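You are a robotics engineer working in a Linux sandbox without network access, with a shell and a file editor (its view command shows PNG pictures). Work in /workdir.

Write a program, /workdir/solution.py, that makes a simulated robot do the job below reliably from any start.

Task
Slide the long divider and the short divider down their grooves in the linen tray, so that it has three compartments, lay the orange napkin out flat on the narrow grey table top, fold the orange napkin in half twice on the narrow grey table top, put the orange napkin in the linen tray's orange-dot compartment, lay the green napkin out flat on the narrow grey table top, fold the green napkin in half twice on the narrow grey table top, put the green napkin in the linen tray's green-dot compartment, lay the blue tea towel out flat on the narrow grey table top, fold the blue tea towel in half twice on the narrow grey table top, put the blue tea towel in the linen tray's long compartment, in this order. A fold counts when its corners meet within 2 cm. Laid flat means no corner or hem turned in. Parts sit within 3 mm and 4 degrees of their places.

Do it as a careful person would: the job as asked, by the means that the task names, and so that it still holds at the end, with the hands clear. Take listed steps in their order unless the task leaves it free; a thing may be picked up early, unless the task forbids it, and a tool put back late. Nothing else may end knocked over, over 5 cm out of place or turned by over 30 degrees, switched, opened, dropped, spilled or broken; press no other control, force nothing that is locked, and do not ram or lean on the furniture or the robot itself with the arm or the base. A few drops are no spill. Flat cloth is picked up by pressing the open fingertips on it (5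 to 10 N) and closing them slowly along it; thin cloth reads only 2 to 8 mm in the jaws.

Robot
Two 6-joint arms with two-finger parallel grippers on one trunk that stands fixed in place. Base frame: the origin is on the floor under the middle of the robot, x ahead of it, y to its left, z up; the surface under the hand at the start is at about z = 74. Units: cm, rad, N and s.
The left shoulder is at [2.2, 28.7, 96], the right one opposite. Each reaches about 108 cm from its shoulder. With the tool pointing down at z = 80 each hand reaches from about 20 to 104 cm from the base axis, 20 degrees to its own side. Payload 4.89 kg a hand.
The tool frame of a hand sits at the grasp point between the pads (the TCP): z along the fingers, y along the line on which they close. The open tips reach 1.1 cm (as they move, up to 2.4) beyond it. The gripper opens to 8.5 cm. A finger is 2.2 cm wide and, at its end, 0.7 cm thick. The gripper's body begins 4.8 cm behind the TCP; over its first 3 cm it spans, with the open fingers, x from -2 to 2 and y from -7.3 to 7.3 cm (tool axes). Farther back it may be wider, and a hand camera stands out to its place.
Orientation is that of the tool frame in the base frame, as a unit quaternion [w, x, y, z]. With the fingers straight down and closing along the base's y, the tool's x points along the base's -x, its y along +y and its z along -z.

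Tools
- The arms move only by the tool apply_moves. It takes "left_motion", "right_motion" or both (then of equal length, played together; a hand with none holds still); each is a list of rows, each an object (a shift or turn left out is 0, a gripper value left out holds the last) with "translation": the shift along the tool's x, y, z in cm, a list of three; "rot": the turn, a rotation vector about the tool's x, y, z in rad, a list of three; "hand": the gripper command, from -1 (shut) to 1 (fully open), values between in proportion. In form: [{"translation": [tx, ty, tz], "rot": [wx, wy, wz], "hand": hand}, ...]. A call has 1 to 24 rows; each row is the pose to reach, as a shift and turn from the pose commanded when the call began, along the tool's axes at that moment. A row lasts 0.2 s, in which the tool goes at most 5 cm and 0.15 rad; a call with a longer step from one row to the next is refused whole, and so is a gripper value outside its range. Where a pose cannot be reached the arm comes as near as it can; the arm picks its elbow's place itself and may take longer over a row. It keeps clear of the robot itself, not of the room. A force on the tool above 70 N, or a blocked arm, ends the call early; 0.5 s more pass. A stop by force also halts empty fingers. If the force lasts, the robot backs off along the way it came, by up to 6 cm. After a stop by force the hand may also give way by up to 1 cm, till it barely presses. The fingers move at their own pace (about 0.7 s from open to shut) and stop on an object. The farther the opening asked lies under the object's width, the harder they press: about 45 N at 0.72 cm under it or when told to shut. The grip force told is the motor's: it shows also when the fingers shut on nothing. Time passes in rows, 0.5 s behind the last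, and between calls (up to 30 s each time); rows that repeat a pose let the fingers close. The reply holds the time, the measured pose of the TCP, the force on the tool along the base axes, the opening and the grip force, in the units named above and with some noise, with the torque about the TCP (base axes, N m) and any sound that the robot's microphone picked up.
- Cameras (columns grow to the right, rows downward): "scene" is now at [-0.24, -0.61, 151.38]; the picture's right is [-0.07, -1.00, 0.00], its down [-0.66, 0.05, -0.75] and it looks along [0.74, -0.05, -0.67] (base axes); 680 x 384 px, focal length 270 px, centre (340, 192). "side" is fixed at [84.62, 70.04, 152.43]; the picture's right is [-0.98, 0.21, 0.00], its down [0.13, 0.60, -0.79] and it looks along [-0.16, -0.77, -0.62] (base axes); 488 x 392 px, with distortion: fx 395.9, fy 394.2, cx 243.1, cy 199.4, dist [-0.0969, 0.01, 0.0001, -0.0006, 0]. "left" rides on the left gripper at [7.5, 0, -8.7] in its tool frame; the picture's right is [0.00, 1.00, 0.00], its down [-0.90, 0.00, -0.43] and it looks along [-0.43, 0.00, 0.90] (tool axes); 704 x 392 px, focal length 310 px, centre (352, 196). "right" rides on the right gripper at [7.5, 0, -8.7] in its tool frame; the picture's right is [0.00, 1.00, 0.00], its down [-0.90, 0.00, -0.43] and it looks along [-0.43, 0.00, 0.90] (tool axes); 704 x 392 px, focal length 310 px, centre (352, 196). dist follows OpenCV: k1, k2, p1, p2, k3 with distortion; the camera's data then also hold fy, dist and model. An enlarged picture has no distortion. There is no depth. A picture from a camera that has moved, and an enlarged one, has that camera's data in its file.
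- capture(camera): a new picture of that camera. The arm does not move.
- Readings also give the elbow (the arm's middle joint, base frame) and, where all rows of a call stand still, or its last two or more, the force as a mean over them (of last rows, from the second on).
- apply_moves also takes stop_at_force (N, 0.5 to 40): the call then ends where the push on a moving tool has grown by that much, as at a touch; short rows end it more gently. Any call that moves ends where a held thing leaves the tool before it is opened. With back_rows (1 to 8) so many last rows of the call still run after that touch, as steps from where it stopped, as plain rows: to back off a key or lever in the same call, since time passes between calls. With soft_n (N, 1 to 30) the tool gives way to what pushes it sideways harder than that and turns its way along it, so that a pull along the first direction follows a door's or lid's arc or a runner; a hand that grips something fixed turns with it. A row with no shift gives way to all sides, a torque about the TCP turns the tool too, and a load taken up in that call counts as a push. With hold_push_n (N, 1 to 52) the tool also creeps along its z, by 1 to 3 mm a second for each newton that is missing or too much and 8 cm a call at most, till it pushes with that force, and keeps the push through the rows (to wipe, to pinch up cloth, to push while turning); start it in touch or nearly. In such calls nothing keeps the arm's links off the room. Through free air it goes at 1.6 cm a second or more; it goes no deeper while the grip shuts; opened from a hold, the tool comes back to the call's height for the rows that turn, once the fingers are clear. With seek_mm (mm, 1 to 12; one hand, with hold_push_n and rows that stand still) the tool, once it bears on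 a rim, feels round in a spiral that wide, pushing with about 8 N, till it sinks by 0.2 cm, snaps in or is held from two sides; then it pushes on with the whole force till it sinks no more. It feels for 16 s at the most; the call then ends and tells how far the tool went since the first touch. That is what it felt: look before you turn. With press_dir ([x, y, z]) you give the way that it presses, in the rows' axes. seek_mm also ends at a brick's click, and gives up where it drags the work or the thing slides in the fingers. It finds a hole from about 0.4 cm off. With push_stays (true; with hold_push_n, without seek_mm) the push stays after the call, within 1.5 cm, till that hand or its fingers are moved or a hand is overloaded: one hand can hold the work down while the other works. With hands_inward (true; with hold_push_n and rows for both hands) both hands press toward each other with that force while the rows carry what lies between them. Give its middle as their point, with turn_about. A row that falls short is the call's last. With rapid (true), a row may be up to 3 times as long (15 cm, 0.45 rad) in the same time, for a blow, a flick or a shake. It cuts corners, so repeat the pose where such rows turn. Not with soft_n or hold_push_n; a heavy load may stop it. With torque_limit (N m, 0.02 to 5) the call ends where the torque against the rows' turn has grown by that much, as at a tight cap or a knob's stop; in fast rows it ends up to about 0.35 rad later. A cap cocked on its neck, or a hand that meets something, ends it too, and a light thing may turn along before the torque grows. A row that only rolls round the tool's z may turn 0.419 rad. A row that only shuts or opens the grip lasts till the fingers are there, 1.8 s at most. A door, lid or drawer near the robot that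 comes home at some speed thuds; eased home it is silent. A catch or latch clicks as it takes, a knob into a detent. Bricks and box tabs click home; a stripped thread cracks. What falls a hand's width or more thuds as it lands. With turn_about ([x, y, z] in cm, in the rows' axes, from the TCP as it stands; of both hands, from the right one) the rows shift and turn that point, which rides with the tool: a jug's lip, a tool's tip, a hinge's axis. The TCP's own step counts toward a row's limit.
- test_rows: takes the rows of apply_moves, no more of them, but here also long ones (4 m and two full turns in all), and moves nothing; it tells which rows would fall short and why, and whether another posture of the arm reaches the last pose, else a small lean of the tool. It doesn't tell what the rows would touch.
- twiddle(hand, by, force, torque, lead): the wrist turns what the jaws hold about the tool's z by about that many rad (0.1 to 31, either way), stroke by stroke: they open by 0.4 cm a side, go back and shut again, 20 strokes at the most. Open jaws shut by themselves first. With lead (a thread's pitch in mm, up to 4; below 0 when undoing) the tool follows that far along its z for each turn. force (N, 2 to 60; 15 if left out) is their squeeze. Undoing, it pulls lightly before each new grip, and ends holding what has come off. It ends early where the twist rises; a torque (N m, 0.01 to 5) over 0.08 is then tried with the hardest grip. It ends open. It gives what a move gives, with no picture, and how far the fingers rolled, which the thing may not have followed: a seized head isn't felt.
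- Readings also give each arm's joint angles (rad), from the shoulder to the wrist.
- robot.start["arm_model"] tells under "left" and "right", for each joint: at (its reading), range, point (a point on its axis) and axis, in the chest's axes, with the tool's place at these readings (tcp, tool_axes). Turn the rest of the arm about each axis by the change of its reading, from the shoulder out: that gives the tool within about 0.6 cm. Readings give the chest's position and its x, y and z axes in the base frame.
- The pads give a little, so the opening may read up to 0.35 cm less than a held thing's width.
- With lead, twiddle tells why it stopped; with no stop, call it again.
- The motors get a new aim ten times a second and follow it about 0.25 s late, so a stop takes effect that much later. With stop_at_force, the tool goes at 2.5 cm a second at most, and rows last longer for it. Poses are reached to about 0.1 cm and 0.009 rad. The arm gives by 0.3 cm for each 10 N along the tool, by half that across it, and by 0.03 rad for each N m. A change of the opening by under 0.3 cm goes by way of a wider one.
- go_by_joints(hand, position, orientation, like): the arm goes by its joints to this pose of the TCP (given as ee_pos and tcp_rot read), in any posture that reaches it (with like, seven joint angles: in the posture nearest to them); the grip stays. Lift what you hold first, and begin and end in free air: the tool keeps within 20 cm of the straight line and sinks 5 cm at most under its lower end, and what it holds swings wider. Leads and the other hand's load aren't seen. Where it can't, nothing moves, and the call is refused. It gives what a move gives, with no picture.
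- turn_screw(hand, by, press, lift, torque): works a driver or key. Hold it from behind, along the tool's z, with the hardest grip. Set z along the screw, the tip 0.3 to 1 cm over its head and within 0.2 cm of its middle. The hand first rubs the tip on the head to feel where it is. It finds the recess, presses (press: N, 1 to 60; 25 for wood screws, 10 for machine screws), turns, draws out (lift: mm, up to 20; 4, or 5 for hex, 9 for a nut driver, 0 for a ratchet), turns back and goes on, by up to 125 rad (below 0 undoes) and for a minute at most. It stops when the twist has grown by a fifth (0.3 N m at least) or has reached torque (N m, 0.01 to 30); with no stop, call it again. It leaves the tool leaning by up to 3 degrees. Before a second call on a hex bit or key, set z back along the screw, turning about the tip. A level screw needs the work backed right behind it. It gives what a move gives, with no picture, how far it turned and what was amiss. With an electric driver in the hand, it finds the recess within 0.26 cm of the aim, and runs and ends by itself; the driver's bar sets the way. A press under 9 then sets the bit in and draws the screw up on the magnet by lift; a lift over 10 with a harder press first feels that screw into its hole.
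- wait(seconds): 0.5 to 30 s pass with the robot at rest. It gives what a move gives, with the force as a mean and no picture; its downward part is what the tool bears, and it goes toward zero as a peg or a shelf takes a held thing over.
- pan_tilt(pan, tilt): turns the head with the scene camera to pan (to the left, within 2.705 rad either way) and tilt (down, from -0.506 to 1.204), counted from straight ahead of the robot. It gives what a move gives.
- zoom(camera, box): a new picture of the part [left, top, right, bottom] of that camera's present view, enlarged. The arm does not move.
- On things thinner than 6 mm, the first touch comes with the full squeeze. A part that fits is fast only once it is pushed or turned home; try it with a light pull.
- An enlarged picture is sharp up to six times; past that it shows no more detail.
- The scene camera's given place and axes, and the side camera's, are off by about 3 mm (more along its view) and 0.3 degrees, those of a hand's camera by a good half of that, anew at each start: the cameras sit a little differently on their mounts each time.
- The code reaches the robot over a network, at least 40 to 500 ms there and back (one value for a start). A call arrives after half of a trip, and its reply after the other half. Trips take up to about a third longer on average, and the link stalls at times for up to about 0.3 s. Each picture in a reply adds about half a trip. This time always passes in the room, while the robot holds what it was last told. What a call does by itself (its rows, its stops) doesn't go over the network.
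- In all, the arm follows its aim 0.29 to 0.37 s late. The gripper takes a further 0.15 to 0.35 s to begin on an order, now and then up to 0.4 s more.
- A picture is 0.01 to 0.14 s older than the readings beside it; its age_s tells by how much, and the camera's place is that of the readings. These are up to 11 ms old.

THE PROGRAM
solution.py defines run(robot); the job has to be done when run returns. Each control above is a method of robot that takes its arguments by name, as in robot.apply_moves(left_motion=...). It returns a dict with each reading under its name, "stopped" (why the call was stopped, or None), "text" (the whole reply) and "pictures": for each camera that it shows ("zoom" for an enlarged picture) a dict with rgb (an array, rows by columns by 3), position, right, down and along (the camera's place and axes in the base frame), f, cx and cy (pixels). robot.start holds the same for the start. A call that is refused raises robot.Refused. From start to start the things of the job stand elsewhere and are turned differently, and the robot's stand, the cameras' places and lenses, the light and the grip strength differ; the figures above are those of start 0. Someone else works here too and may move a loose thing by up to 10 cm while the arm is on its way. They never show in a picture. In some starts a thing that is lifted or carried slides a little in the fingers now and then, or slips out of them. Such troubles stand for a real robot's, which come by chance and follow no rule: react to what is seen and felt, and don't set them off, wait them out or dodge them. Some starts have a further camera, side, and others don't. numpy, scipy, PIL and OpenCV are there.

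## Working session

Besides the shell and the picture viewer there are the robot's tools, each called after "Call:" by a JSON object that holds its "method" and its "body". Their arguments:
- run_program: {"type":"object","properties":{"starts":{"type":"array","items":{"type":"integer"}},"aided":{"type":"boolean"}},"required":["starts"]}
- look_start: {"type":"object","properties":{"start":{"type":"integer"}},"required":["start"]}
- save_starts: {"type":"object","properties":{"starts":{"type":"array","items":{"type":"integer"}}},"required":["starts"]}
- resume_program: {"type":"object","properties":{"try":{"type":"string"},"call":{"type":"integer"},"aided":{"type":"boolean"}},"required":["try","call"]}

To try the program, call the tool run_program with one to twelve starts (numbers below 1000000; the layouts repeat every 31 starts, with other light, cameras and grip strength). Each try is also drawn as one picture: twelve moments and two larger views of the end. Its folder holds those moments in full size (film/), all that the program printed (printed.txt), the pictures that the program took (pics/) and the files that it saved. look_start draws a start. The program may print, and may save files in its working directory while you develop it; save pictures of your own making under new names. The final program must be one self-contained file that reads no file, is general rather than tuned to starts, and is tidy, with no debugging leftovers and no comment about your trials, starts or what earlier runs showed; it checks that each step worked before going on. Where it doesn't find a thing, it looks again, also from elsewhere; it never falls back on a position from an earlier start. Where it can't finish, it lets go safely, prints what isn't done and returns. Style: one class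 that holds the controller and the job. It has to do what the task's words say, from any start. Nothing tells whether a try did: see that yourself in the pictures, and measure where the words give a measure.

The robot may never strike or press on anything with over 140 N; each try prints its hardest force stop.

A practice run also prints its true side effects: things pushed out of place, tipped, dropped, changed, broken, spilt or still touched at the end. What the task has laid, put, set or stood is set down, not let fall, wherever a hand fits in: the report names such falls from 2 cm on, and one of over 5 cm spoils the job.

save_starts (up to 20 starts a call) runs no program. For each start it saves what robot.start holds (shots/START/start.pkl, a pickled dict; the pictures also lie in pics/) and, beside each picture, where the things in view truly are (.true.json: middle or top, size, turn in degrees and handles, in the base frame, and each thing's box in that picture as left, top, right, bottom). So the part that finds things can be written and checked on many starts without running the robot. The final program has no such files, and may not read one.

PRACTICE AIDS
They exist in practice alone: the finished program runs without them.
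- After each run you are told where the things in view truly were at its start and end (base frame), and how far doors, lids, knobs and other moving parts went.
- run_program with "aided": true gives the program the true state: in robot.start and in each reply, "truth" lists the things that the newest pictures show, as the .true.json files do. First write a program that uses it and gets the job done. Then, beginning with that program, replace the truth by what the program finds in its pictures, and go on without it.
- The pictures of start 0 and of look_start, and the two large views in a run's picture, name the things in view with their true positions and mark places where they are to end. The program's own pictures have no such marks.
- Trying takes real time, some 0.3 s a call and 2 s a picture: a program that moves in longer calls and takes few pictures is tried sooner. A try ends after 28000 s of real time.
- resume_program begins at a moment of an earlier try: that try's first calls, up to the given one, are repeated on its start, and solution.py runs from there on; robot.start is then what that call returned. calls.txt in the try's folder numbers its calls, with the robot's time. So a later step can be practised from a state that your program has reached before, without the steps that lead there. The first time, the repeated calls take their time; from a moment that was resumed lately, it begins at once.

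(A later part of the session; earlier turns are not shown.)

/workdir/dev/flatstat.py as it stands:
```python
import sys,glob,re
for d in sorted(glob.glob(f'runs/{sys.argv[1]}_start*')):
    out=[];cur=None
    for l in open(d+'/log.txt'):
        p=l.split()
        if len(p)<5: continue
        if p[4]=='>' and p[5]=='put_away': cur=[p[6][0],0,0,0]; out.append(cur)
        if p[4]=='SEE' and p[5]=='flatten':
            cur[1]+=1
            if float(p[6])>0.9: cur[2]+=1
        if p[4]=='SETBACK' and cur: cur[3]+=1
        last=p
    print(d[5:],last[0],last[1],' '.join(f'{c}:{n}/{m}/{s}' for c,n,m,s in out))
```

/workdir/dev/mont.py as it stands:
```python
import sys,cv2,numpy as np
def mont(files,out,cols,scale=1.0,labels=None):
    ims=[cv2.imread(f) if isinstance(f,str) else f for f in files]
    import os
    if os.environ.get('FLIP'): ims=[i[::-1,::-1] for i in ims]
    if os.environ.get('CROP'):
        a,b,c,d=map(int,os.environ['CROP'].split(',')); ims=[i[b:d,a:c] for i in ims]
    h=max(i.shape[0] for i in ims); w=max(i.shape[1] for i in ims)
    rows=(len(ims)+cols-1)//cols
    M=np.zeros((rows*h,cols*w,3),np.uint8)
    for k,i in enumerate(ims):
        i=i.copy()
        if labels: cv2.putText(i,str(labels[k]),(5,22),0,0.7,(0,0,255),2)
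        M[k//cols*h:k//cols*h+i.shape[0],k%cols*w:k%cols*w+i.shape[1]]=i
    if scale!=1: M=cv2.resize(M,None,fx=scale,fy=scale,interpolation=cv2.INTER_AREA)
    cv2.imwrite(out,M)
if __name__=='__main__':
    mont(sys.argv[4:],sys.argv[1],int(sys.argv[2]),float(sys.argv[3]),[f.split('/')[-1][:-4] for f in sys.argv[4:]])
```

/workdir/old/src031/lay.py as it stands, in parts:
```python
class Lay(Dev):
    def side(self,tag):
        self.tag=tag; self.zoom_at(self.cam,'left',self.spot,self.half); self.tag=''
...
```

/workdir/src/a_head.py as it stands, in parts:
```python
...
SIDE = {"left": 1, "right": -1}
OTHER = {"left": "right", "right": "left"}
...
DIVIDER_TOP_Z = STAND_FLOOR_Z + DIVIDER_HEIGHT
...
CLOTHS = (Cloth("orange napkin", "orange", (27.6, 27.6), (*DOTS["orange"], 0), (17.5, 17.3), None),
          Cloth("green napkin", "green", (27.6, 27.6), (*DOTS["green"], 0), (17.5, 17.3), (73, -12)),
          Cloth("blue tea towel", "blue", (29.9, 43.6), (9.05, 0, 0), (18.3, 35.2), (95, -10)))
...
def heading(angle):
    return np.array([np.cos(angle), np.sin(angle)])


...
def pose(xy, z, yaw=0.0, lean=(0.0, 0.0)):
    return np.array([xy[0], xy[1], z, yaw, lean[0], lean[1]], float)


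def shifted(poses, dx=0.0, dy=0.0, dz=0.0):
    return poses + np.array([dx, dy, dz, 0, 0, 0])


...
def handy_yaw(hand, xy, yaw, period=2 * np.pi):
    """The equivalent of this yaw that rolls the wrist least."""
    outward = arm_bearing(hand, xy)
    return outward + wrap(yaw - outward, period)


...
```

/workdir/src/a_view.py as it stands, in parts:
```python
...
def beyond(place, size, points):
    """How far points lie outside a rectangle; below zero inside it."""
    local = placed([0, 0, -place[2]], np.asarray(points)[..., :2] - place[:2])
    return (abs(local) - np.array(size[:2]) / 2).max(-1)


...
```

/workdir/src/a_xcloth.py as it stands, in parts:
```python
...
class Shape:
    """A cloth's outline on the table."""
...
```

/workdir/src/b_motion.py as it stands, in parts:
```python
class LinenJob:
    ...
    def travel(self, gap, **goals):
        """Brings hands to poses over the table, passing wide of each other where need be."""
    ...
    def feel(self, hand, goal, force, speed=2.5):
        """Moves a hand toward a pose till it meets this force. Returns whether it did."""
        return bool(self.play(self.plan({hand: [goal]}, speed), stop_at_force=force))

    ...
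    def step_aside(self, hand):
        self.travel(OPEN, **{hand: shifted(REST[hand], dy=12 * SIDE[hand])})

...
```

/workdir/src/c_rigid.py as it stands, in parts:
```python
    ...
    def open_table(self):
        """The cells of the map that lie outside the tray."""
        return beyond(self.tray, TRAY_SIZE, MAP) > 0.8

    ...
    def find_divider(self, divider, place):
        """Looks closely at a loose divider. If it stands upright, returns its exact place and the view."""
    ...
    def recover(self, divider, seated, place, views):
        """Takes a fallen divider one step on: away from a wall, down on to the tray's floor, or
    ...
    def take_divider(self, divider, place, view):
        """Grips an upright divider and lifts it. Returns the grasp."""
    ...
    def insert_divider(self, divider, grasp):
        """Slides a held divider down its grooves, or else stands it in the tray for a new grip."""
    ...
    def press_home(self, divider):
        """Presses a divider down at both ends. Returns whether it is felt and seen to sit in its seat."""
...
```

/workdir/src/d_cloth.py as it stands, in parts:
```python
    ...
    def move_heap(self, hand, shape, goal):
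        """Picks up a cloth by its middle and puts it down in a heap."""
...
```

View /tmp/a.png

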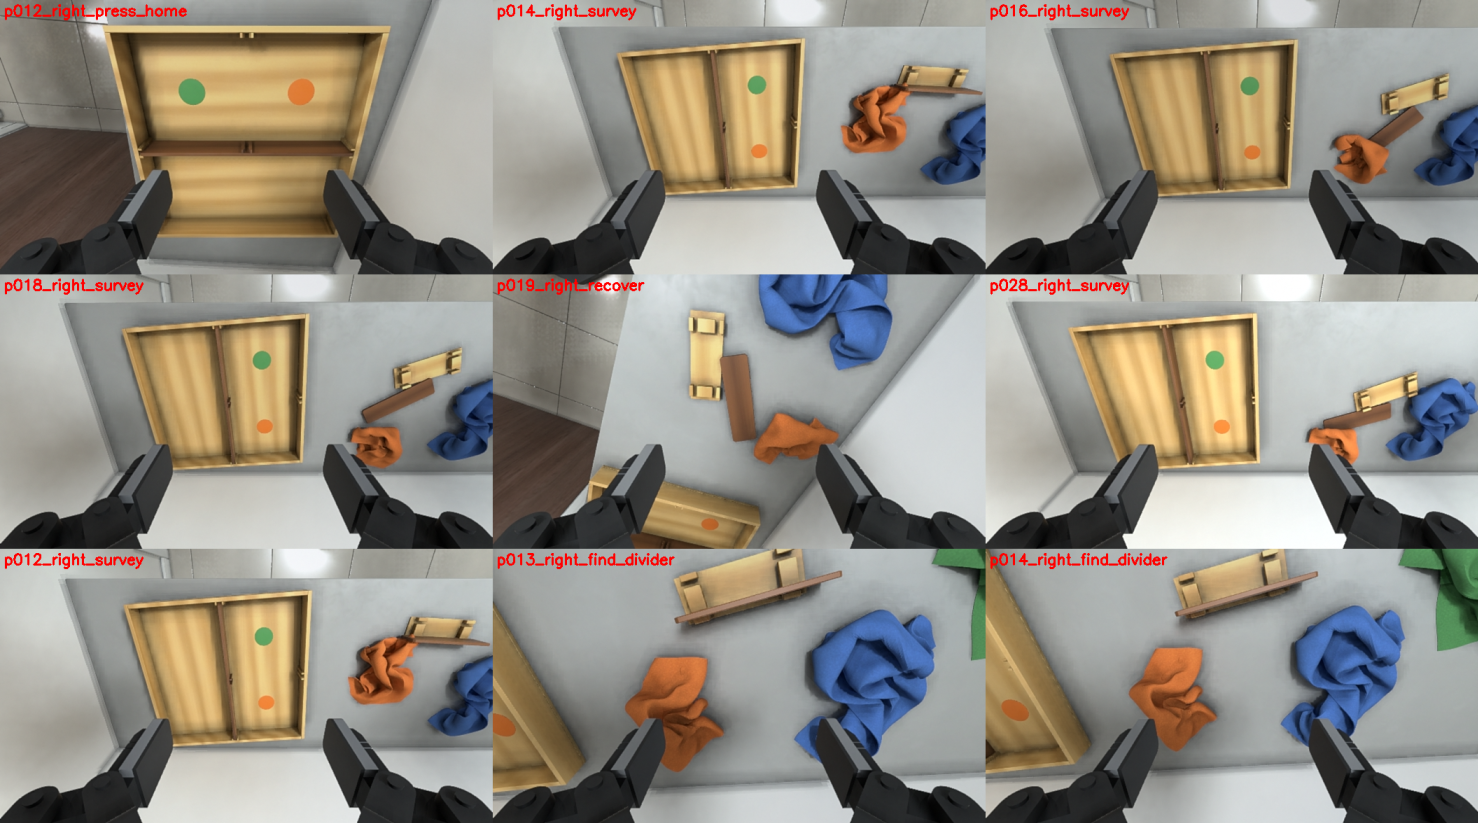

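```bash
cd /workdir; r=runs/032_start52; grep -B14 "does not lie neatly" $r/log.txt | cut -c1-170; tail -22 $r/log.txt | head -16| cut -c1-170; ls $r | grep -E "p(04[4-8]|22[5-9]|23[0-4]).*png|top(04|22)"; python3 - <<'E'
import glob,re
for f in sorted(glob.glob('runs/032_start*/log.txt')):
    L=open(f).read().split('\n'); prev=None; w=0
    for l in L:
        if 'SEE flatten' in l:
            g=re.search(r'flatten (\S+) .*gaps (\S+)',l).groups()
            if w: print(f[14:16],l.split()[3],'wipes',w,prev,'->',g)
            prev=g; w=0
        if ' wiped ' in l: w+=1
E
```

```text
278 661 c146 p32 slid (0.13 0.13) (74.12 74.1) [73.01,-17.98,0.17] [62.9,-14.23,0.0]
281 670 c149 p34 SEE bring_forward 0.91 sides [26.1,27.2,26.8,26.9] gaps [0.5,0.8,0.4,0.7] at [71.58,-15.06,-0.07] nearx [58.4,57.9]
291 688 c153 p34 grip l [59.52,-2.01,74.24,-1.65,1.08,-0.15] F [0.0,-0.0,-0.0] gap 0.13 gf 37 r [59.5,-26.4,74.3,1.65,1.07,0.15] F [0.0,0.0,0.0] gap 0.17 gf 37
308 741 c160 p36 SEE flatten 0.96 sides [26.8,27.5,27.2,27.5] gaps [0.4,0.5,0.5,0.6] at [76.57,-14.37,-0.01] nearx [63.2,62.8]
310 746 c163 p38 SEE neat_corners 0.96 sides [26.8,27.5,27.2,27.5] gaps [0.5,0.5,0.6,0.5] at [76.62,-14.27,0.0] nearx [63.1,62.9]
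310 747 c164 p39 > fold orange -14.23
316 760 c166 p39 slid (0.14 0.1) (74.13 74.12) [68.01,-14.32,-0.01] [62.9,-14.23,0.0]
319 767 c169 p41 SEE bring_forward 0.95 sides [27.0,27.4,27.0,27.1] gaps [0.4,0.3,1.0,0.5] at [71.91,-14.23,0.01] nearx [58.3,58.2]
330 789 c173 p41 grip l [59.39,-2.09,74.23,-1.65,1.07,-0.15] F [-0.0,-0.0,0.0] gap 0.19 gf 31 r [59.58,-26.44,74.46,1.65,1.08,0.15] F [1.0,0.0,4.0] gap 0.14 gf 37
333 805 c175 p42 aim [-0.0,0.0]
333 807 c176 p43 aim [-0.1,-0.2]
335 817 c178 p44 aim [-0.0,-0.0]
335 819 c179 p45 aim [0.1,-0.0]
345 844 c185 p47 SEE neat_corners 0.46 sides [27.3,13.5,27.6,12.5] gaps [0.4,0.4,0.6,0.7] at [76.79,-14.32,0.01] nearx [69.8,71.1]
345 845 c186 p48 SETBACK the orange napkin does not lie neatly (put_away while_neat neat_corners)
1499 4288 c748 p212 grip l [59.64,18.84,74.31,-1.65,1.07,-0.15] F [-0.0,-0.0,0.0] gap 0.22 gf 37 r [59.61,7.3,74.67,1.64,1.08,0.15] F [1.0,0.0,2.0] gap 0.26 gf 37
1503 4314 c750 p213 aim [-0.3,0.2]
1503 4316 c751 p214 aim [-0.0,0.4]
1506 4332 c753 p215 aim [-0.1,-0.1]
1506 4334 c754 p216 aim [-0.0,-0.0]
1516 4363 c760 p218 SEE neat_corners 0.25 sides [15.0,21.8,15.1,22.3] gaps [0.7,0.4,0.5,0.9] at [75.38,12.76,0.02] nearx [64.3,64.4]
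1516 4364 c761 p219 > return_stand
1522 4371 c764 p221 < stand_on_table None
1529 4378 c767 p222 < stand_in_tray [92.0,-60.0,0.16]
1529 4378 c767 p222 > carry [92.0,-60.0,0.16] 5.4 4.6 [68.5,-16.75,3.0]
1539 4389 c770 p222 grip r [91.29,-55.46,74.28,-1.41,0.0,0.0] F [0.0,-0.0,1.0] gap 5.44 gf 36
1554 4416 c778 p224 < stand_on_table [68.5,-17.25,2.96]
1559 4423 c781 p226 SEE neat_corners 0.25 sides [15.0,21.8,15.1,22.5] gaps [0.7,0.4,0.6,0.9] at [75.37,12.75,0.0] nearx [64.3,64.1]
1559 4424 c782 p227 > stow blue 12.6
1568 4446 c785 p227 slid (0.18) (74.32) [69.24,12.73,0.01] [62.9,12.6,0.0]
1572 4455 c788 p229 SEE bring_forward 0.25 sides [15.0,21.8,15.0,22.2] gaps [0.5,0.4,0.6,0.8] at [69.0,12.62,0.0] nearx [58.1,57.9]
p044_left_aim.png
p045_right_aim.png
p046_left_neat_corners.png
p047_right_neat_corners.png
p048_rightZ_neat_corners.png
p225_left_neat_corners.png
p226_right_neat_corners.png
p227_rightZ_neat_corners.png
p228_left_bring_forward.png
p229_right_bring_forward.png
p230_right_check_tray.png
p231_right_is_stowed.png
p232_right_is_stowed.png
p233_right_is_stowed.png
p234_rightZ_is_stowed.png
top041_bring_forward.png
top047_neat_corners.png
top226_neat_corners.png
top229_bring_forward.png
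42 p37 wipes 1 ('0.89', '[0.5,0.5,0.6,1.1]') -> ('0.9', '[0.7,0.6,0.6,1.2]')
42 p83 wipes 2 ('0.93', '[0.9,0.5,0.7,1.3]') -> ('0.87', '[1.0,0.5,0.8,0.8]')
42 p153 wipes 1 ('0.94', '[0.6,0.3,1.0,0.4]') -> ('0.9', '[0.5,0.4,0.5,0.4]')
43 p47 wipes 1 ('0.97', '[0.9,0.5,0.4,0.5]') -> ('0.89', '[0.7,0.7,0.6,0.6]')
43 p108 wipes 1 ('0.63', '[0.9,1.3,0.8,0.9]') -> ('0.56', '[1.5,1.3,0.7,0.8]')
43 p113 wipes 2 ('0.92', '[1.6,0.6,0.6,0.8]') -> ('0.89', '[0.9,0.5,0.6,0.6]')
43 p119 wipes 1 ('0.98', '[0.5,1.2,0.7,0.5]') -> ('0.9', '[0.4,1.1,0.7,0.6]')
43 p127 wipes 1 ('0.97', '[1.3,0.5,0.5,0.7]') -> ('0.93', '[1.4,0.5,0.3,0.7]')
43 p133 wipes 2 ('0.96', '[0.5,1.3,0.7,1.1]') -> ('0.9', '[0.5,0.9,0.6,0.6]')
47 p95 wipes 1 ('0.95', '[0.5,1.8,0.5,0.3]') -> ('0.89', '[0.7,1.0,0.5,0.4]')
47 p192 wipes 1 ('0.97', '[0.9,0.6,0.4,0.8]') -> ('0.92', '[0.5,0.5,0.3,0.6]')
48 p91 wipes 1 ('0.74', '[1.0,1.3,0.6,0.6]') -> ('0.7', '[0.7,0.7,0.7,0.6]')
48 p146 wipes 1 ('0.97', '[1.2,0.4,0.4,0.3]') -> ('0.94', '[1.2,0.4,0.5,0.4]')
51 p151 wipes 1 ('0.83', '[1.2,2.1,0.4,1.2]') -> ('0.82', '[1.3,0.7,0.4,0.6]')
51 p157 wipes 1 ('0.95', '[0.7,0.4,0.9,0.6]') -> ('0.91', '[0.5,0.4,0.4,0.5]')
52 p32 wipes 1 ('0.95', '[0.5,0.6,0.6,1.2]') -> ('0.88', '[0.7,0.5,0.5,0.7]')
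52 p108 wipes 1 ('0.94', '[0.8,0.6,0.9,0.5]') -> ('0.89', '[0.6,0.6,0.3,0.8]')
52 p183 wipes 1 ('0.93', '[0.5,1.2,0.4,0.6]') -> ('0.88', '[0.6,0.9,0.6,0.5]')
52 p195 wipes 1 ('0.93', '[1.0,0.5,0.6,0.6]') -> ('0.89', '[0.7,0.4,0.6,0.6]')
53 p35 wipes 1 ('0.96', '[1.4,0.4,0.5,0.6]') -> ('0.93', '[1.3,0.4,0.4,0.8]')
53 p41 wipes 1 ('0.96', '[0.6,1.2,0.5,0.6]') -> ('0.93', '[0.6,0.7,0.5,0.4]')
53 p123 wipes 1 ('0.92', '[0.7,0.7,1.2,0.6]') -> ('0.85', '[0.5,0.7,0.4,0.7]')
53 p205 wipes 2 ('0.97', '[0.9,0.4,1.1,0.5]') -> ('0.95', '[0.7,0.5,1.2,0.4]')
54 p37 wipes 1 ('0.92', '[0.5,0.5,0.7,1.0]') -> ('0.91', '[0.6,0.5,0.6,1.0]')
54 p150 wipes 1 ('0.97', '[0.6,0.8,1.0,0.7]') -> ('0.95', '[0.6,0.7,0.7,0.7]')
55 p40 wipes 2 ('0.93', '[0.9,0.7,1.7,0.6]') -> ('0.88', '[1.0,0.8,1.4,0.7]')
55 p46 wipes 2 ('0.95', '[0.6,0.9,0.5,0.9]') -> ('0.88', '[0.4,0.8,0.6,0.3]')
55 p124 wipes 1 ('0.95', '[0.6,0.7,0.8,0.9]') -> ('0.89', '[0.5,0.5,0.9,0.7]')
55 p130 wipes 1 ('0.96', '[0.7,0.5,0.6,1.1]') -> ('0.87', '[0.8,0.5,0.6,0.7]')
56 p36 wipes 1 ('0.97', '[0.3,1.3,0.5,0.6]') -> ('0.92', '[0.6,0.6,0.4,0.5]')
56 p83 wipes 1 ('0.97', '[1.0,0.5,0.7,0.4]') -> ('0.91', '[0.6,0.5,0.6,0.8]')
56 p89 wipes 1 ('0.97', '[0.6,0.6,0.5,1.1]') -> ('0.32', '[1.7,1.3,1.7,0.8]')
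56 p143 wipes 2 ('0.93', '[1.2,0.5,1.5,0.3]') -> ('0.94', '[1.0,0.3,0.5,0.6]')
57 p41 wipes 1 ('0.96', '[0.6,0.7,0.6,0.9]') -> ('0.88', '[0.6,0.6,0.5,0.4]')
57 p116 wipes 1 ('0.95', '[1.2,0.7,0.6,0.7]') -> ('0.91', '[1.1,0.8,0.8,0.8]')
57 p122 wipes 1 ('0.95', '[0.8,1.0,0.7,0.8]') -> ('0.91', '[0.8,0.6,0.7,0.6]')
57 p128 wipes 1 ('0.95', '[0.7,0.7,0.9,0.6]') -> ('0.89', '[0.6,0.8,0.5,0.9]')
57 p201 wipes 1 ('0.95', '[1.9,0.6,0.6,0.4]') -> ('0.92', '[2.0,0.6,0.6,0.5]')
```

```bash
cd /workdir; python3 dev/flatstat.py 031 | tail -8 | cut -c1-200; python3 dev/flatstat.py 032 | tail -16 | cut -c1-260; r=runs/032_start52; python3 dev/mont.py /tmp/a.png 3 0.7 $r/p039*.png $r/p045*.png $r/p048*.png $r/p227*.png $r/p231*.png $r/p234*.png
```

```text
031_start43 3429 7000 o:10/4/3 o:30/9/1 o:30/6/6 o:12/5/2 g:7/2/0
031_start44 1473 3412 o:8/1/1 g:7/3/1 b:9/2/0
031_start45 1606 3601 o:5/1/0 g:13/5/3 b:12/3/1
031_start46 2133 4533 o:10/2/2 g:19/4/1 b:7/1/1 b:6/2/0
031_start47 1819 3961 o:24/3/1 g:5/1/0 b:5/1/0
031_start48 1820 3918 o:19/11/0 g:8/2/2 b:6/1/0
031_start49 1577 3476 o:11/2/1 g:6/3/1 b:6/1/0
031_start50 1432 3291 o:4/1/0 g:8/2/1 b:11/2/0
032_start38 366 874 o:1/0/1 o:1/0/1 o:1/0/1 o:1/0/1 o:1/0/1 o:1/0/1
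032_start42 1359 4036 o:7/1/2 g:5/2/1 b:9/3/0
032_start43 1622 4603 o:10/2/2 g:19/7/3 b:5/1/0
032_start47 1531 4600 o:4/1/1 g:12/2/2 b:13/3/0
032_start48 1261 3677 o:5/2/1 g:9/1/1 b:8/3/0
032_start51 1378 4202 o:5/1/1 g:5/1/2 b:8/4/0
032_start52 1616 4581 o:5/2/1 o:5/1/1 g:6/3/1 b:15/8/0
032_start53 1710 4606 o:9/5/1 g:7/3/0 b:6/3/0
032_start54 1380 3622 o:7/3/2 g:4/1/1 b:7/3/0
032_start55 1614 4601 o:11/4/1 g:7/3/1 b:10/2/1
032_start56 1362 3598 o:6/3/1 g:8/4/1 b:7/4/0
032_start57 1631 4601 o:8/2/1 g:10/6/2 b:9/2/0
```

View /tmp/a.png

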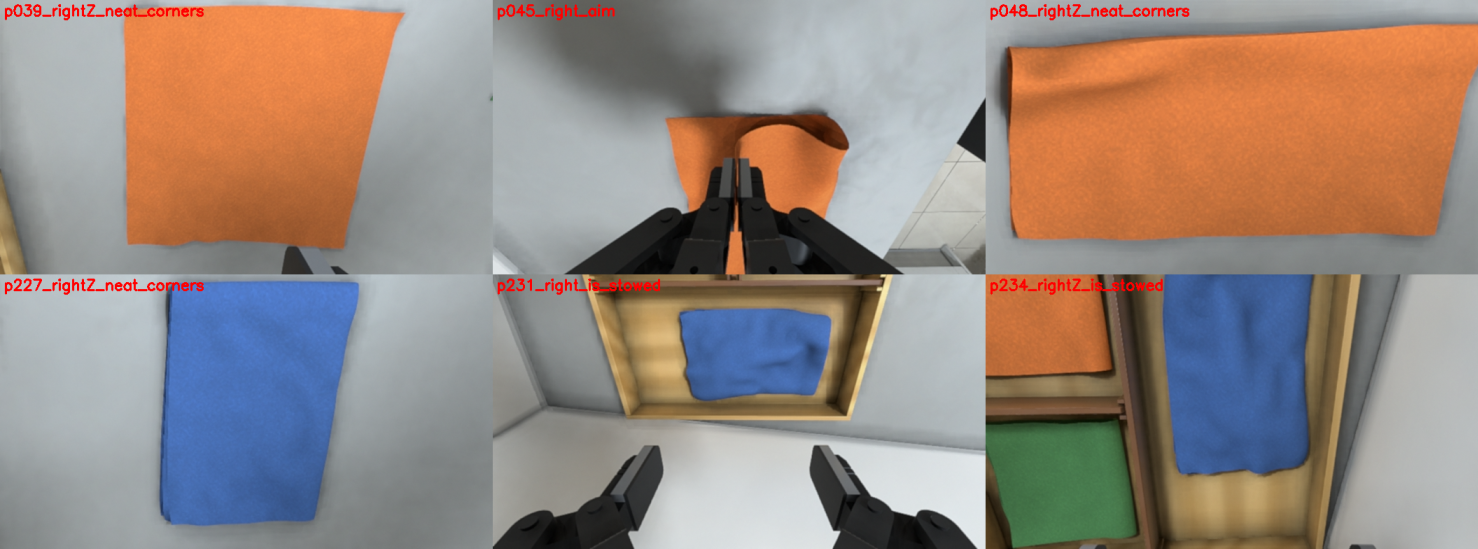

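```bash
cd /workdir; cp -r src old/src032; python3 - <<'E'
import sys; sys.path.insert(0,'dev'); from ed import sub
sub('c_rigid','''    def uncover(self, place, size, views):
        """Moves back a cloth that touches a thing. Returns whether there was one."""
        for cloth in CLOTHS:
            with suppress(NotInSight):
                shape = Shape(views, cloth.colour, self.open_table())
                if beyond(place, size, shape.outline).min() < 1.2 and shape.centre[0] < 93:
                    self.move_heap("right", shape, (min(shape.centre[0] + 10, 96), shape.centre[1]))
                    return True
        return False
''','''    def hold_down(self, hand, place, top):
        """Presses a finger tip on the top of a long thing, toward the hand's own side."""
        lean = heading(handy_yaw(hand, place, place[2], np.pi) - SIDE[hand] * np.pi / 2)
        touch = pose(place[:2] - 3.5 * lean, top, handy_yaw(hand, place, place[2], np.pi), 0.3 * lean)
        self.step_aside(OTHER[hand])
        self.travel(0, **{hand: shifted(touch, dz=3)})
        self.feel(hand, shifted(touch, dz=-1), 10)

    def uncover(self, place, size, views, top=None):
        """Moves back a cloth that touches a thing, which is held down if the height of its top is
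        given. Returns whether there was such a cloth."""
        for cloth in CLOTHS:
            with suppress(NotInSight):
                shape = Shape(views, cloth.colour, self.open_table())
                if beyond(place, size, shape.outline).min() < 1.2 and shape.centre[0] < 90:
                    hand = "left" if top and shape.centre[1] > place[1] else "right"
                    if top:
                        self.hold_down(OTHER[hand], place, top)
                    self.move_heap(hand, shape, (min(shape.centre[0] + 11, 96), shape.centre[1]))
                    return True
        return False
''')
sub('c_rigid','''            found = upright and self.find_divider(divider, place)
            if found:
                self.insert_divider(divider, self.take_divider(divider, *found))
                if self.press_home(divider):
                    return
            elif not self.uncover(place, divider.size, views):
                self.recover(divider, seated, place, views)
''','''            found = upright and self.find_divider(divider, place)
            if not found:
                if not self.uncover(place, divider.size, views):
                    self.recover(divider, seated, place, views)
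            elif self.setbacks > setbacks or not self.uncover(found[0], divider.size, views, DIVIDER_TOP_Z):
                self.insert_divider(divider, self.take_divider(divider, *found))
                if self.press_home(divider):
                    return
''')
E
grep -n "def handy_yaw" -A8 src/a_head.py; cat dev/smoke.py | head -40; sed -n 1,215p src/a_head.py
```

```text
182:def handy_yaw(hand, xy, yaw, period=2 * np.pi):
183-    """The equivalent of this yaw that rolls the wrist least."""
184-    outward = arm_bearing(hand, xy)
185-    return outward + wrap(yaw - outward, period)
186-
187-
188-def arm_spheres(hand, poses, gap):
189-    """Centres and radii of spheres that cover the hand, the wrist and the forearm."""
190-    arm = arm_at(hand, poses)
import sys; sys.path.insert(0,'/workdir/dev')
import fake,importlib.util,os,numpy as np,glob,time,cv2,json,traceback
sp=importlib.util.spec_from_file_location('sol','/workdir/solution.py'); m=importlib.util.module_from_spec(sp); sp.loader.exec_module(m)
os.makedirs('/tmp/fake',exist_ok=True); os.chdir('/tmp/fake')
class V:
    clear=np.ones((4,4),bool)
    def mask(s,c): return np.zeros((4,4),bool)
    def share(s,*a): return 0
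class S(m.Job):
    def locate_tray(self,v,t): return True
    def look(self,h): return V()
    def look_ahead(self): return None
    def view_cloth(self,cloth,y):
        y=np.clip(y,-25,15)
        self.travel(m.OPEN, **{hand: self.viewpoint(hand, (79, y + 13 * m.SIDE[hand]), 47, 0, 0.4) for hand in m.HANDS})
        return self.shape()
    def shape(self):
        m.colour_map=lambda *a:((m.beyond(self.place,self.size,m.MAP)<0)&(a[1]=='x')).astype(np.float32)
        return m.Shape([],'x',m.MAP[...,0]>0)
    def slide(self,spots,places,*z,**k):
        super().slide(spots,places,*z,**k)
        if k.get("still"): return
        a,b=np.array(places[0],float),np.array(places[-1],float)
        loc=np.append(m.placed([0,0,-a[2]],self.place[:2]-a[:2]),self.place[2]-a[2])
        self.place=m.compose(b,loc)
        if self.sloppy: self.place+=[2,0,0.05]; self.sloppy=False
        q=round(self.place[2]/(np.pi/2)); self.place[2]-=q*np.pi/2; self.size=np.roll(self.size,q)
    def let_go(self,depth,th):
        super().let_go(depth,th)
        if self.folding:
            self.place=self.place+[self.size[0]/4,0,0]; self.size=self.size*[0.5,1]
    def play(self,tracks,**o):
        c=self.clearance(tracks); self.minc=min(self.minc,c)
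        if c<1: print('      close %.1f'%c,[(f.name,f.lineno) for f in traceback.extract_stack()[-5:-1]],{h:np.round(p[-1],1) for h,(p,g) in tracks.items()})
        for h,(p,g) in tracks.items():
            a=m.arm_at(h,np.array(p)); self.maxroll=max(self.maxroll,abs(a.roll).max()); self.maxs=max(self.maxs,a.stretch.max())
        return super().play(tracks,**o)
    def rep(self,tag):
        self.line+=' | %s c%.1f r%.1f s%.0f'%(tag,self.minc,self.maxroll,self.maxs); self.minc=99; self.maxroll=self.maxs=0
m.find_corner=lambda *a:None
"""Fits the dividers into the linen tray, then flattens, folds and stows three cloths.

Lengths are in cm and angles in rad, in the robot's base frame. A hand's pose is the array
[x, y, z, yaw, lean_x, lean_y]: the place of the shut finger tips, the turn about the vertical,
and the way and angle by which the fingers lean from straight down.
"""
from collections import namedtuple
from contextlib import contextmanager, suppress
from itertools import combinations, product

import cv2
import numpy as np
from scipy import ndimage
from scipy.optimize import differential_evolution, least_squares
from scipy.spatial.transform import Rotation

HANDS = ("left", "right")
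SIDE = {"left": 1, "right": -1}
OTHER = {"left": "right", "right": "left"}

TIP = 2.4                     # from the TCP to the shut finger tips
OPEN = 8.5
TOOL_DOWN = np.diag([-1.0, 1.0, -1.0])
CAMERA_AT = np.array([7.5, 0.0, -8.7])
ARM_BASE = {hand: np.array([6.0, 42.0 * SIDE[hand], 96.0]) for hand in HANDS}
UPPER_ARM, FOREARM, WRIST_OFFSET, WRIST_LINK, HAND_LENGTH = 42.5, 39.2, 13.4, 10.0, 26.6
MAX_STRETCH = 79.5            # from the shoulder to the end of the forearm
MAX_ROLL = 2.85               # of the last joint
REST = {hand: np.array([50.0, 32.0 * SIDE[hand], 105.0, 0, 0, 0]) for hand in HANDS}

TABLE_Z, TABLE_FRONT, TABLE_BACK = 74.0, 60.0, 106.5
TRAY_SIZE, TRAY_FLOOR_Z, TRAY_RIM_Z = (38.0, 36.8), 74.6, 79.0
DOTS = {"orange": (-9.45, 8.95), "green": (-9.45, -8.95)}        # in the tray's frame
STAND_SIZE, STAND_FLOOR_Z = (5.4, 15.0), 74.5
DIVIDER_HEIGHT, DIVIDER_CHAMFER, DIVIDER_GRIP = 4.8, 0.45, 3.2
DIVIDER_TOP_Z = STAND_FLOOR_Z + DIVIDER_HEIGHT

# A divider looks alike when turned by its period. Its seat, and its rest (a place to stand it for
# a new grip), are in the tray's frame.
Divider = namedtuple("Divider", "name size ribbed period seat rest")
DIVIDERS = (Divider("long divider", (0.6, 35.0), True, 2 * np.pi, (-0.4, 0, 0), (0, 0, 0.75)),
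            Divider("short divider", (0.6, 17.3), False, np.pi, (-9.45, 0, np.pi / 2), (8, 0, 0)))

# A cloth's compartment is a place in the tray's frame and a size. It waits for its turn at its
# parking place, whose y counts from the table's left end.
Cloth = namedtuple("Cloth", "name colour size compartment room parking")
CLOTHS = (Cloth("orange napkin", "orange", (27.6, 27.6), (*DOTS["orange"], 0), (17.5, 17.3), None),
          Cloth("green napkin", "green", (27.6, 27.6), (*DOTS["green"], 0), (17.5, 17.3), (73, -12)),
          Cloth("blue tea towel", "blue", (29.9, 43.6), (9.05, 0, 0), (18.3, 35.2), (95, -10)))
TOWEL = CLOTHS[-1]
WORK_WIDTH = 44.0             # of free table that it takes to lay out a napkin
PINCH_GAP, PINCH_DEPTH = 4.5, 2.8                          # the opening, and how much of an edge it takes
HEM_X, GRIP_X = TABLE_FRONT - 2.1, TABLE_FRONT - 0.5       # a hem juts out, and is gripped there
HEM_PITCH, HEM_INSET = 1.08, 1.3


class Trouble(Exception):
    """A step did not work out."""


class NotInSight(Trouble):
    """A thing does not show in the pictures."""


# ---------------------------------------------------------------- geometry

def wrap(angle, period=2 * np.pi):
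    return (angle + period / 2) % period - period / 2


def norm(vector):
    return np.linalg.norm(vector, axis=-1)


def unit(vector):
    vector = np.asarray(vector, float)
    return vector / np.maximum(norm(vector), 1e-9)[..., None]


def heading(angle):
    return np.array([np.cos(angle), np.sin(angle)])


def bearing(vector):
    return np.arctan2(vector[..., 1], vector[..., 0])


def cross2(a, b):
    return a[..., 0] * b[..., 1] - a[..., 1] * b[..., 0]


def at_height(points, z):
    points = np.asarray(points, float)[..., :2]
    return np.concatenate([points, np.broadcast_to(z, points.shape[:-1])[..., None]], -1)


def placed(place, points):
    """Points given in the frame of a thing at place = (x, y, yaw), in the base frame."""
    points = np.array(points, float)
    c, s = heading(place[2])
    points[..., :2] = points[..., :2] @ np.array([[c, s], [-s, c]]) + place[:2]
    return points


def compose(place, inner):
    """The place in the base frame of a thing whose place is `inner` in another thing's frame."""
    return np.append(placed(place, inner[:2]), place[2] + inner[2])


def rectangle(length, width):
    return np.array([[1, 1], [-1, 1], [-1, -1], [1, -1]]) * [length / 2, width / 2]


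def pose(xy, z, yaw=0.0, lean=(0.0, 0.0)):
    return np.array([xy[0], xy[1], z, yaw, lean[0], lean[1]], float)


def shifted(poses, dx=0.0, dy=0.0, dz=0.0):
    return poses + np.array([dx, dy, dz, 0, 0, 0])


def tool_axes(poses):
    """Rotation matrices of the tool frame."""
    poses = np.asarray(poses, float)
    zero = np.zeros_like(poses[..., 0])
    lean = Rotation.from_rotvec(np.stack([poses[..., 5], -poses[..., 4], zero], -1))
    turn = Rotation.from_rotvec(np.stack([zero, zero, poses[..., 3]], -1))
    return (lean * turn).as_matrix() @ TOOL_DOWN


def pose_of(hand, tcp, axes):
    """The pose of a hand whose tool frame has this origin and these axes."""
    along = axes[:, 2]
    lean = unit(along[:2]) * np.arctan2(norm(along[:2]), -along[2])
    turn = Rotation.from_rotvec([-lean[1], lean[0], 0]).as_matrix() @ axes @ TOOL_DOWN
    tips = tcp + TIP * along
    outward = arm_bearing(hand, tips - HAND_LENGTH * along)
    return pose(tips, tips[2], outward + wrap(bearing(turn[:, 0]) - outward), lean)


def arm_bearing(hand, wrist):
    """The direction of the upright plane in which the arm lies with its wrist there."""
    offset = np.asarray(wrist)[..., :2] - ARM_BASE[hand][:2]
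    return bearing(offset) + SIDE[hand] * np.arcsin(np.minimum(1, WRIST_OFFSET / norm(offset)))


Arm = namedtuple("Arm", "axes wrist link outward sideways stretch roll")


def arm_at(hand, poses):
    """How the arm stands at these poses."""
    axes = tool_axes(poses)
    wrist = poses[..., :3] - HAND_LENGTH * axes[..., 2]
    angle = arm_bearing(hand, wrist)
    outward = at_height(np.moveaxis(heading(angle), 0, -1), 0.0)
    sideways = np.cross([0, 0, 1], outward)
    link = unit(np.cross(axes[..., 2], sideways))
    end = wrist - WRIST_LINK * link - ARM_BASE[hand]
    stretch = np.hypot((end * outward).sum(-1), end[..., 2])
    roll = np.arctan2((link * axes[..., 1]).sum(-1), -(link * axes[..., 0]).sum(-1))
    rough = angle - poses[..., 3]
    return Arm(axes, wrist, link, outward, sideways * SIDE[hand], stretch, rough + wrap(roll - rough))


def within_reach(hand, poses):
    """These poses, with the fingers leaning outward wherever the arm would fall short."""
    poses = np.array(poses, float)
    for _ in range(12):
        excess = np.maximum(arm_at(hand, poses).stretch - MAX_STRETCH, 0)
        if np.all(excess < 0.1):
            break
        away = unit(poses[..., :2] - ARM_BASE[hand][:2])
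        poses[..., 4:] += away * np.minimum(excess / 25, 0.2)[..., None]
    return poses


def farthest_x(hand, y, radius):
    """The x at this y that lies so far from the arm's base."""
    return ARM_BASE[hand][0] + np.sqrt(max(radius ** 2 - (y - ARM_BASE[hand][1]) ** 2, 0))


def handy_yaw(hand, xy, yaw, period=2 * np.pi):
    """The equivalent of this yaw that rolls the wrist least."""
    outward = arm_bearing(hand, xy)
    return outward + wrap(yaw - outward, period)


def arm_spheres(hand, poses, gap):
    """Centres and radii of spheres that cover the hand, the wrist and the forearm."""
    arm = arm_at(hand, poses)
    parts = [(7.5, 0, -11.1, 2.7), (4.5, 0, -14, 2.0), (0, 0, -11.5, 3.8), (0, 0, -15.5, 4.2),
             (0, 0, -20, 4.3), (0, 0, -25, 5.5), (0, 0, -29, 5.5)]
    for side in (1, -1):
        parts += [(0, side * (gap / 2 + 0.4), -1.3, 1.2), (0, side * (gap / 2 + 1.2), -4.5, 1.5),
                  (0, side * (4.4 + 0.11 * gap), -9, 2.1)]
    parts = np.array(parts)
    centres = poses[..., None, :3] + parts[:, :3] @ np.swapaxes(arm.axes, -1, -2)
    joint = arm.wrist - WRIST_LINK * arm.link
    end = joint + WRIST_OFFSET * arm.sideways
    span = unit(end - ARM_BASE[hand])
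    upward = np.cross(span, arm.sideways * SIDE[hand])
    bend = np.arccos(np.clip((arm.stretch ** 2 + FOREARM ** 2 - UPPER_ARM ** 2)
                             / (2 * arm.stretch * FOREARM), -1, 1))[..., None]
    to_elbow = np.sin(bend) * upward - np.cos(bend) * span
    links = [joint + 4 * arm.link, joint - 2 * arm.link, (joint + end) / 2, end]
    links += [end + k * to_elbow for k in (7, 14, 21, 28)]
    return (np.concatenate([centres, np.stack(links, -2)], -2),
            np.concatenate([parts[:, 3], [5.5] * 4, [4.8] * 4]))


def arm_clearance(left, right, gap=OPEN):
    """The least distance between the two arms at these poses."""
    (a, a_radii), (b, b_radii) = arm_spheres("left", left, gap), arm_spheres("right", right, gap)
    return (norm(a[..., None, :] - b[..., None, :, :]) - a_radii[:, None] - b_radii).min((-1, -2))
```

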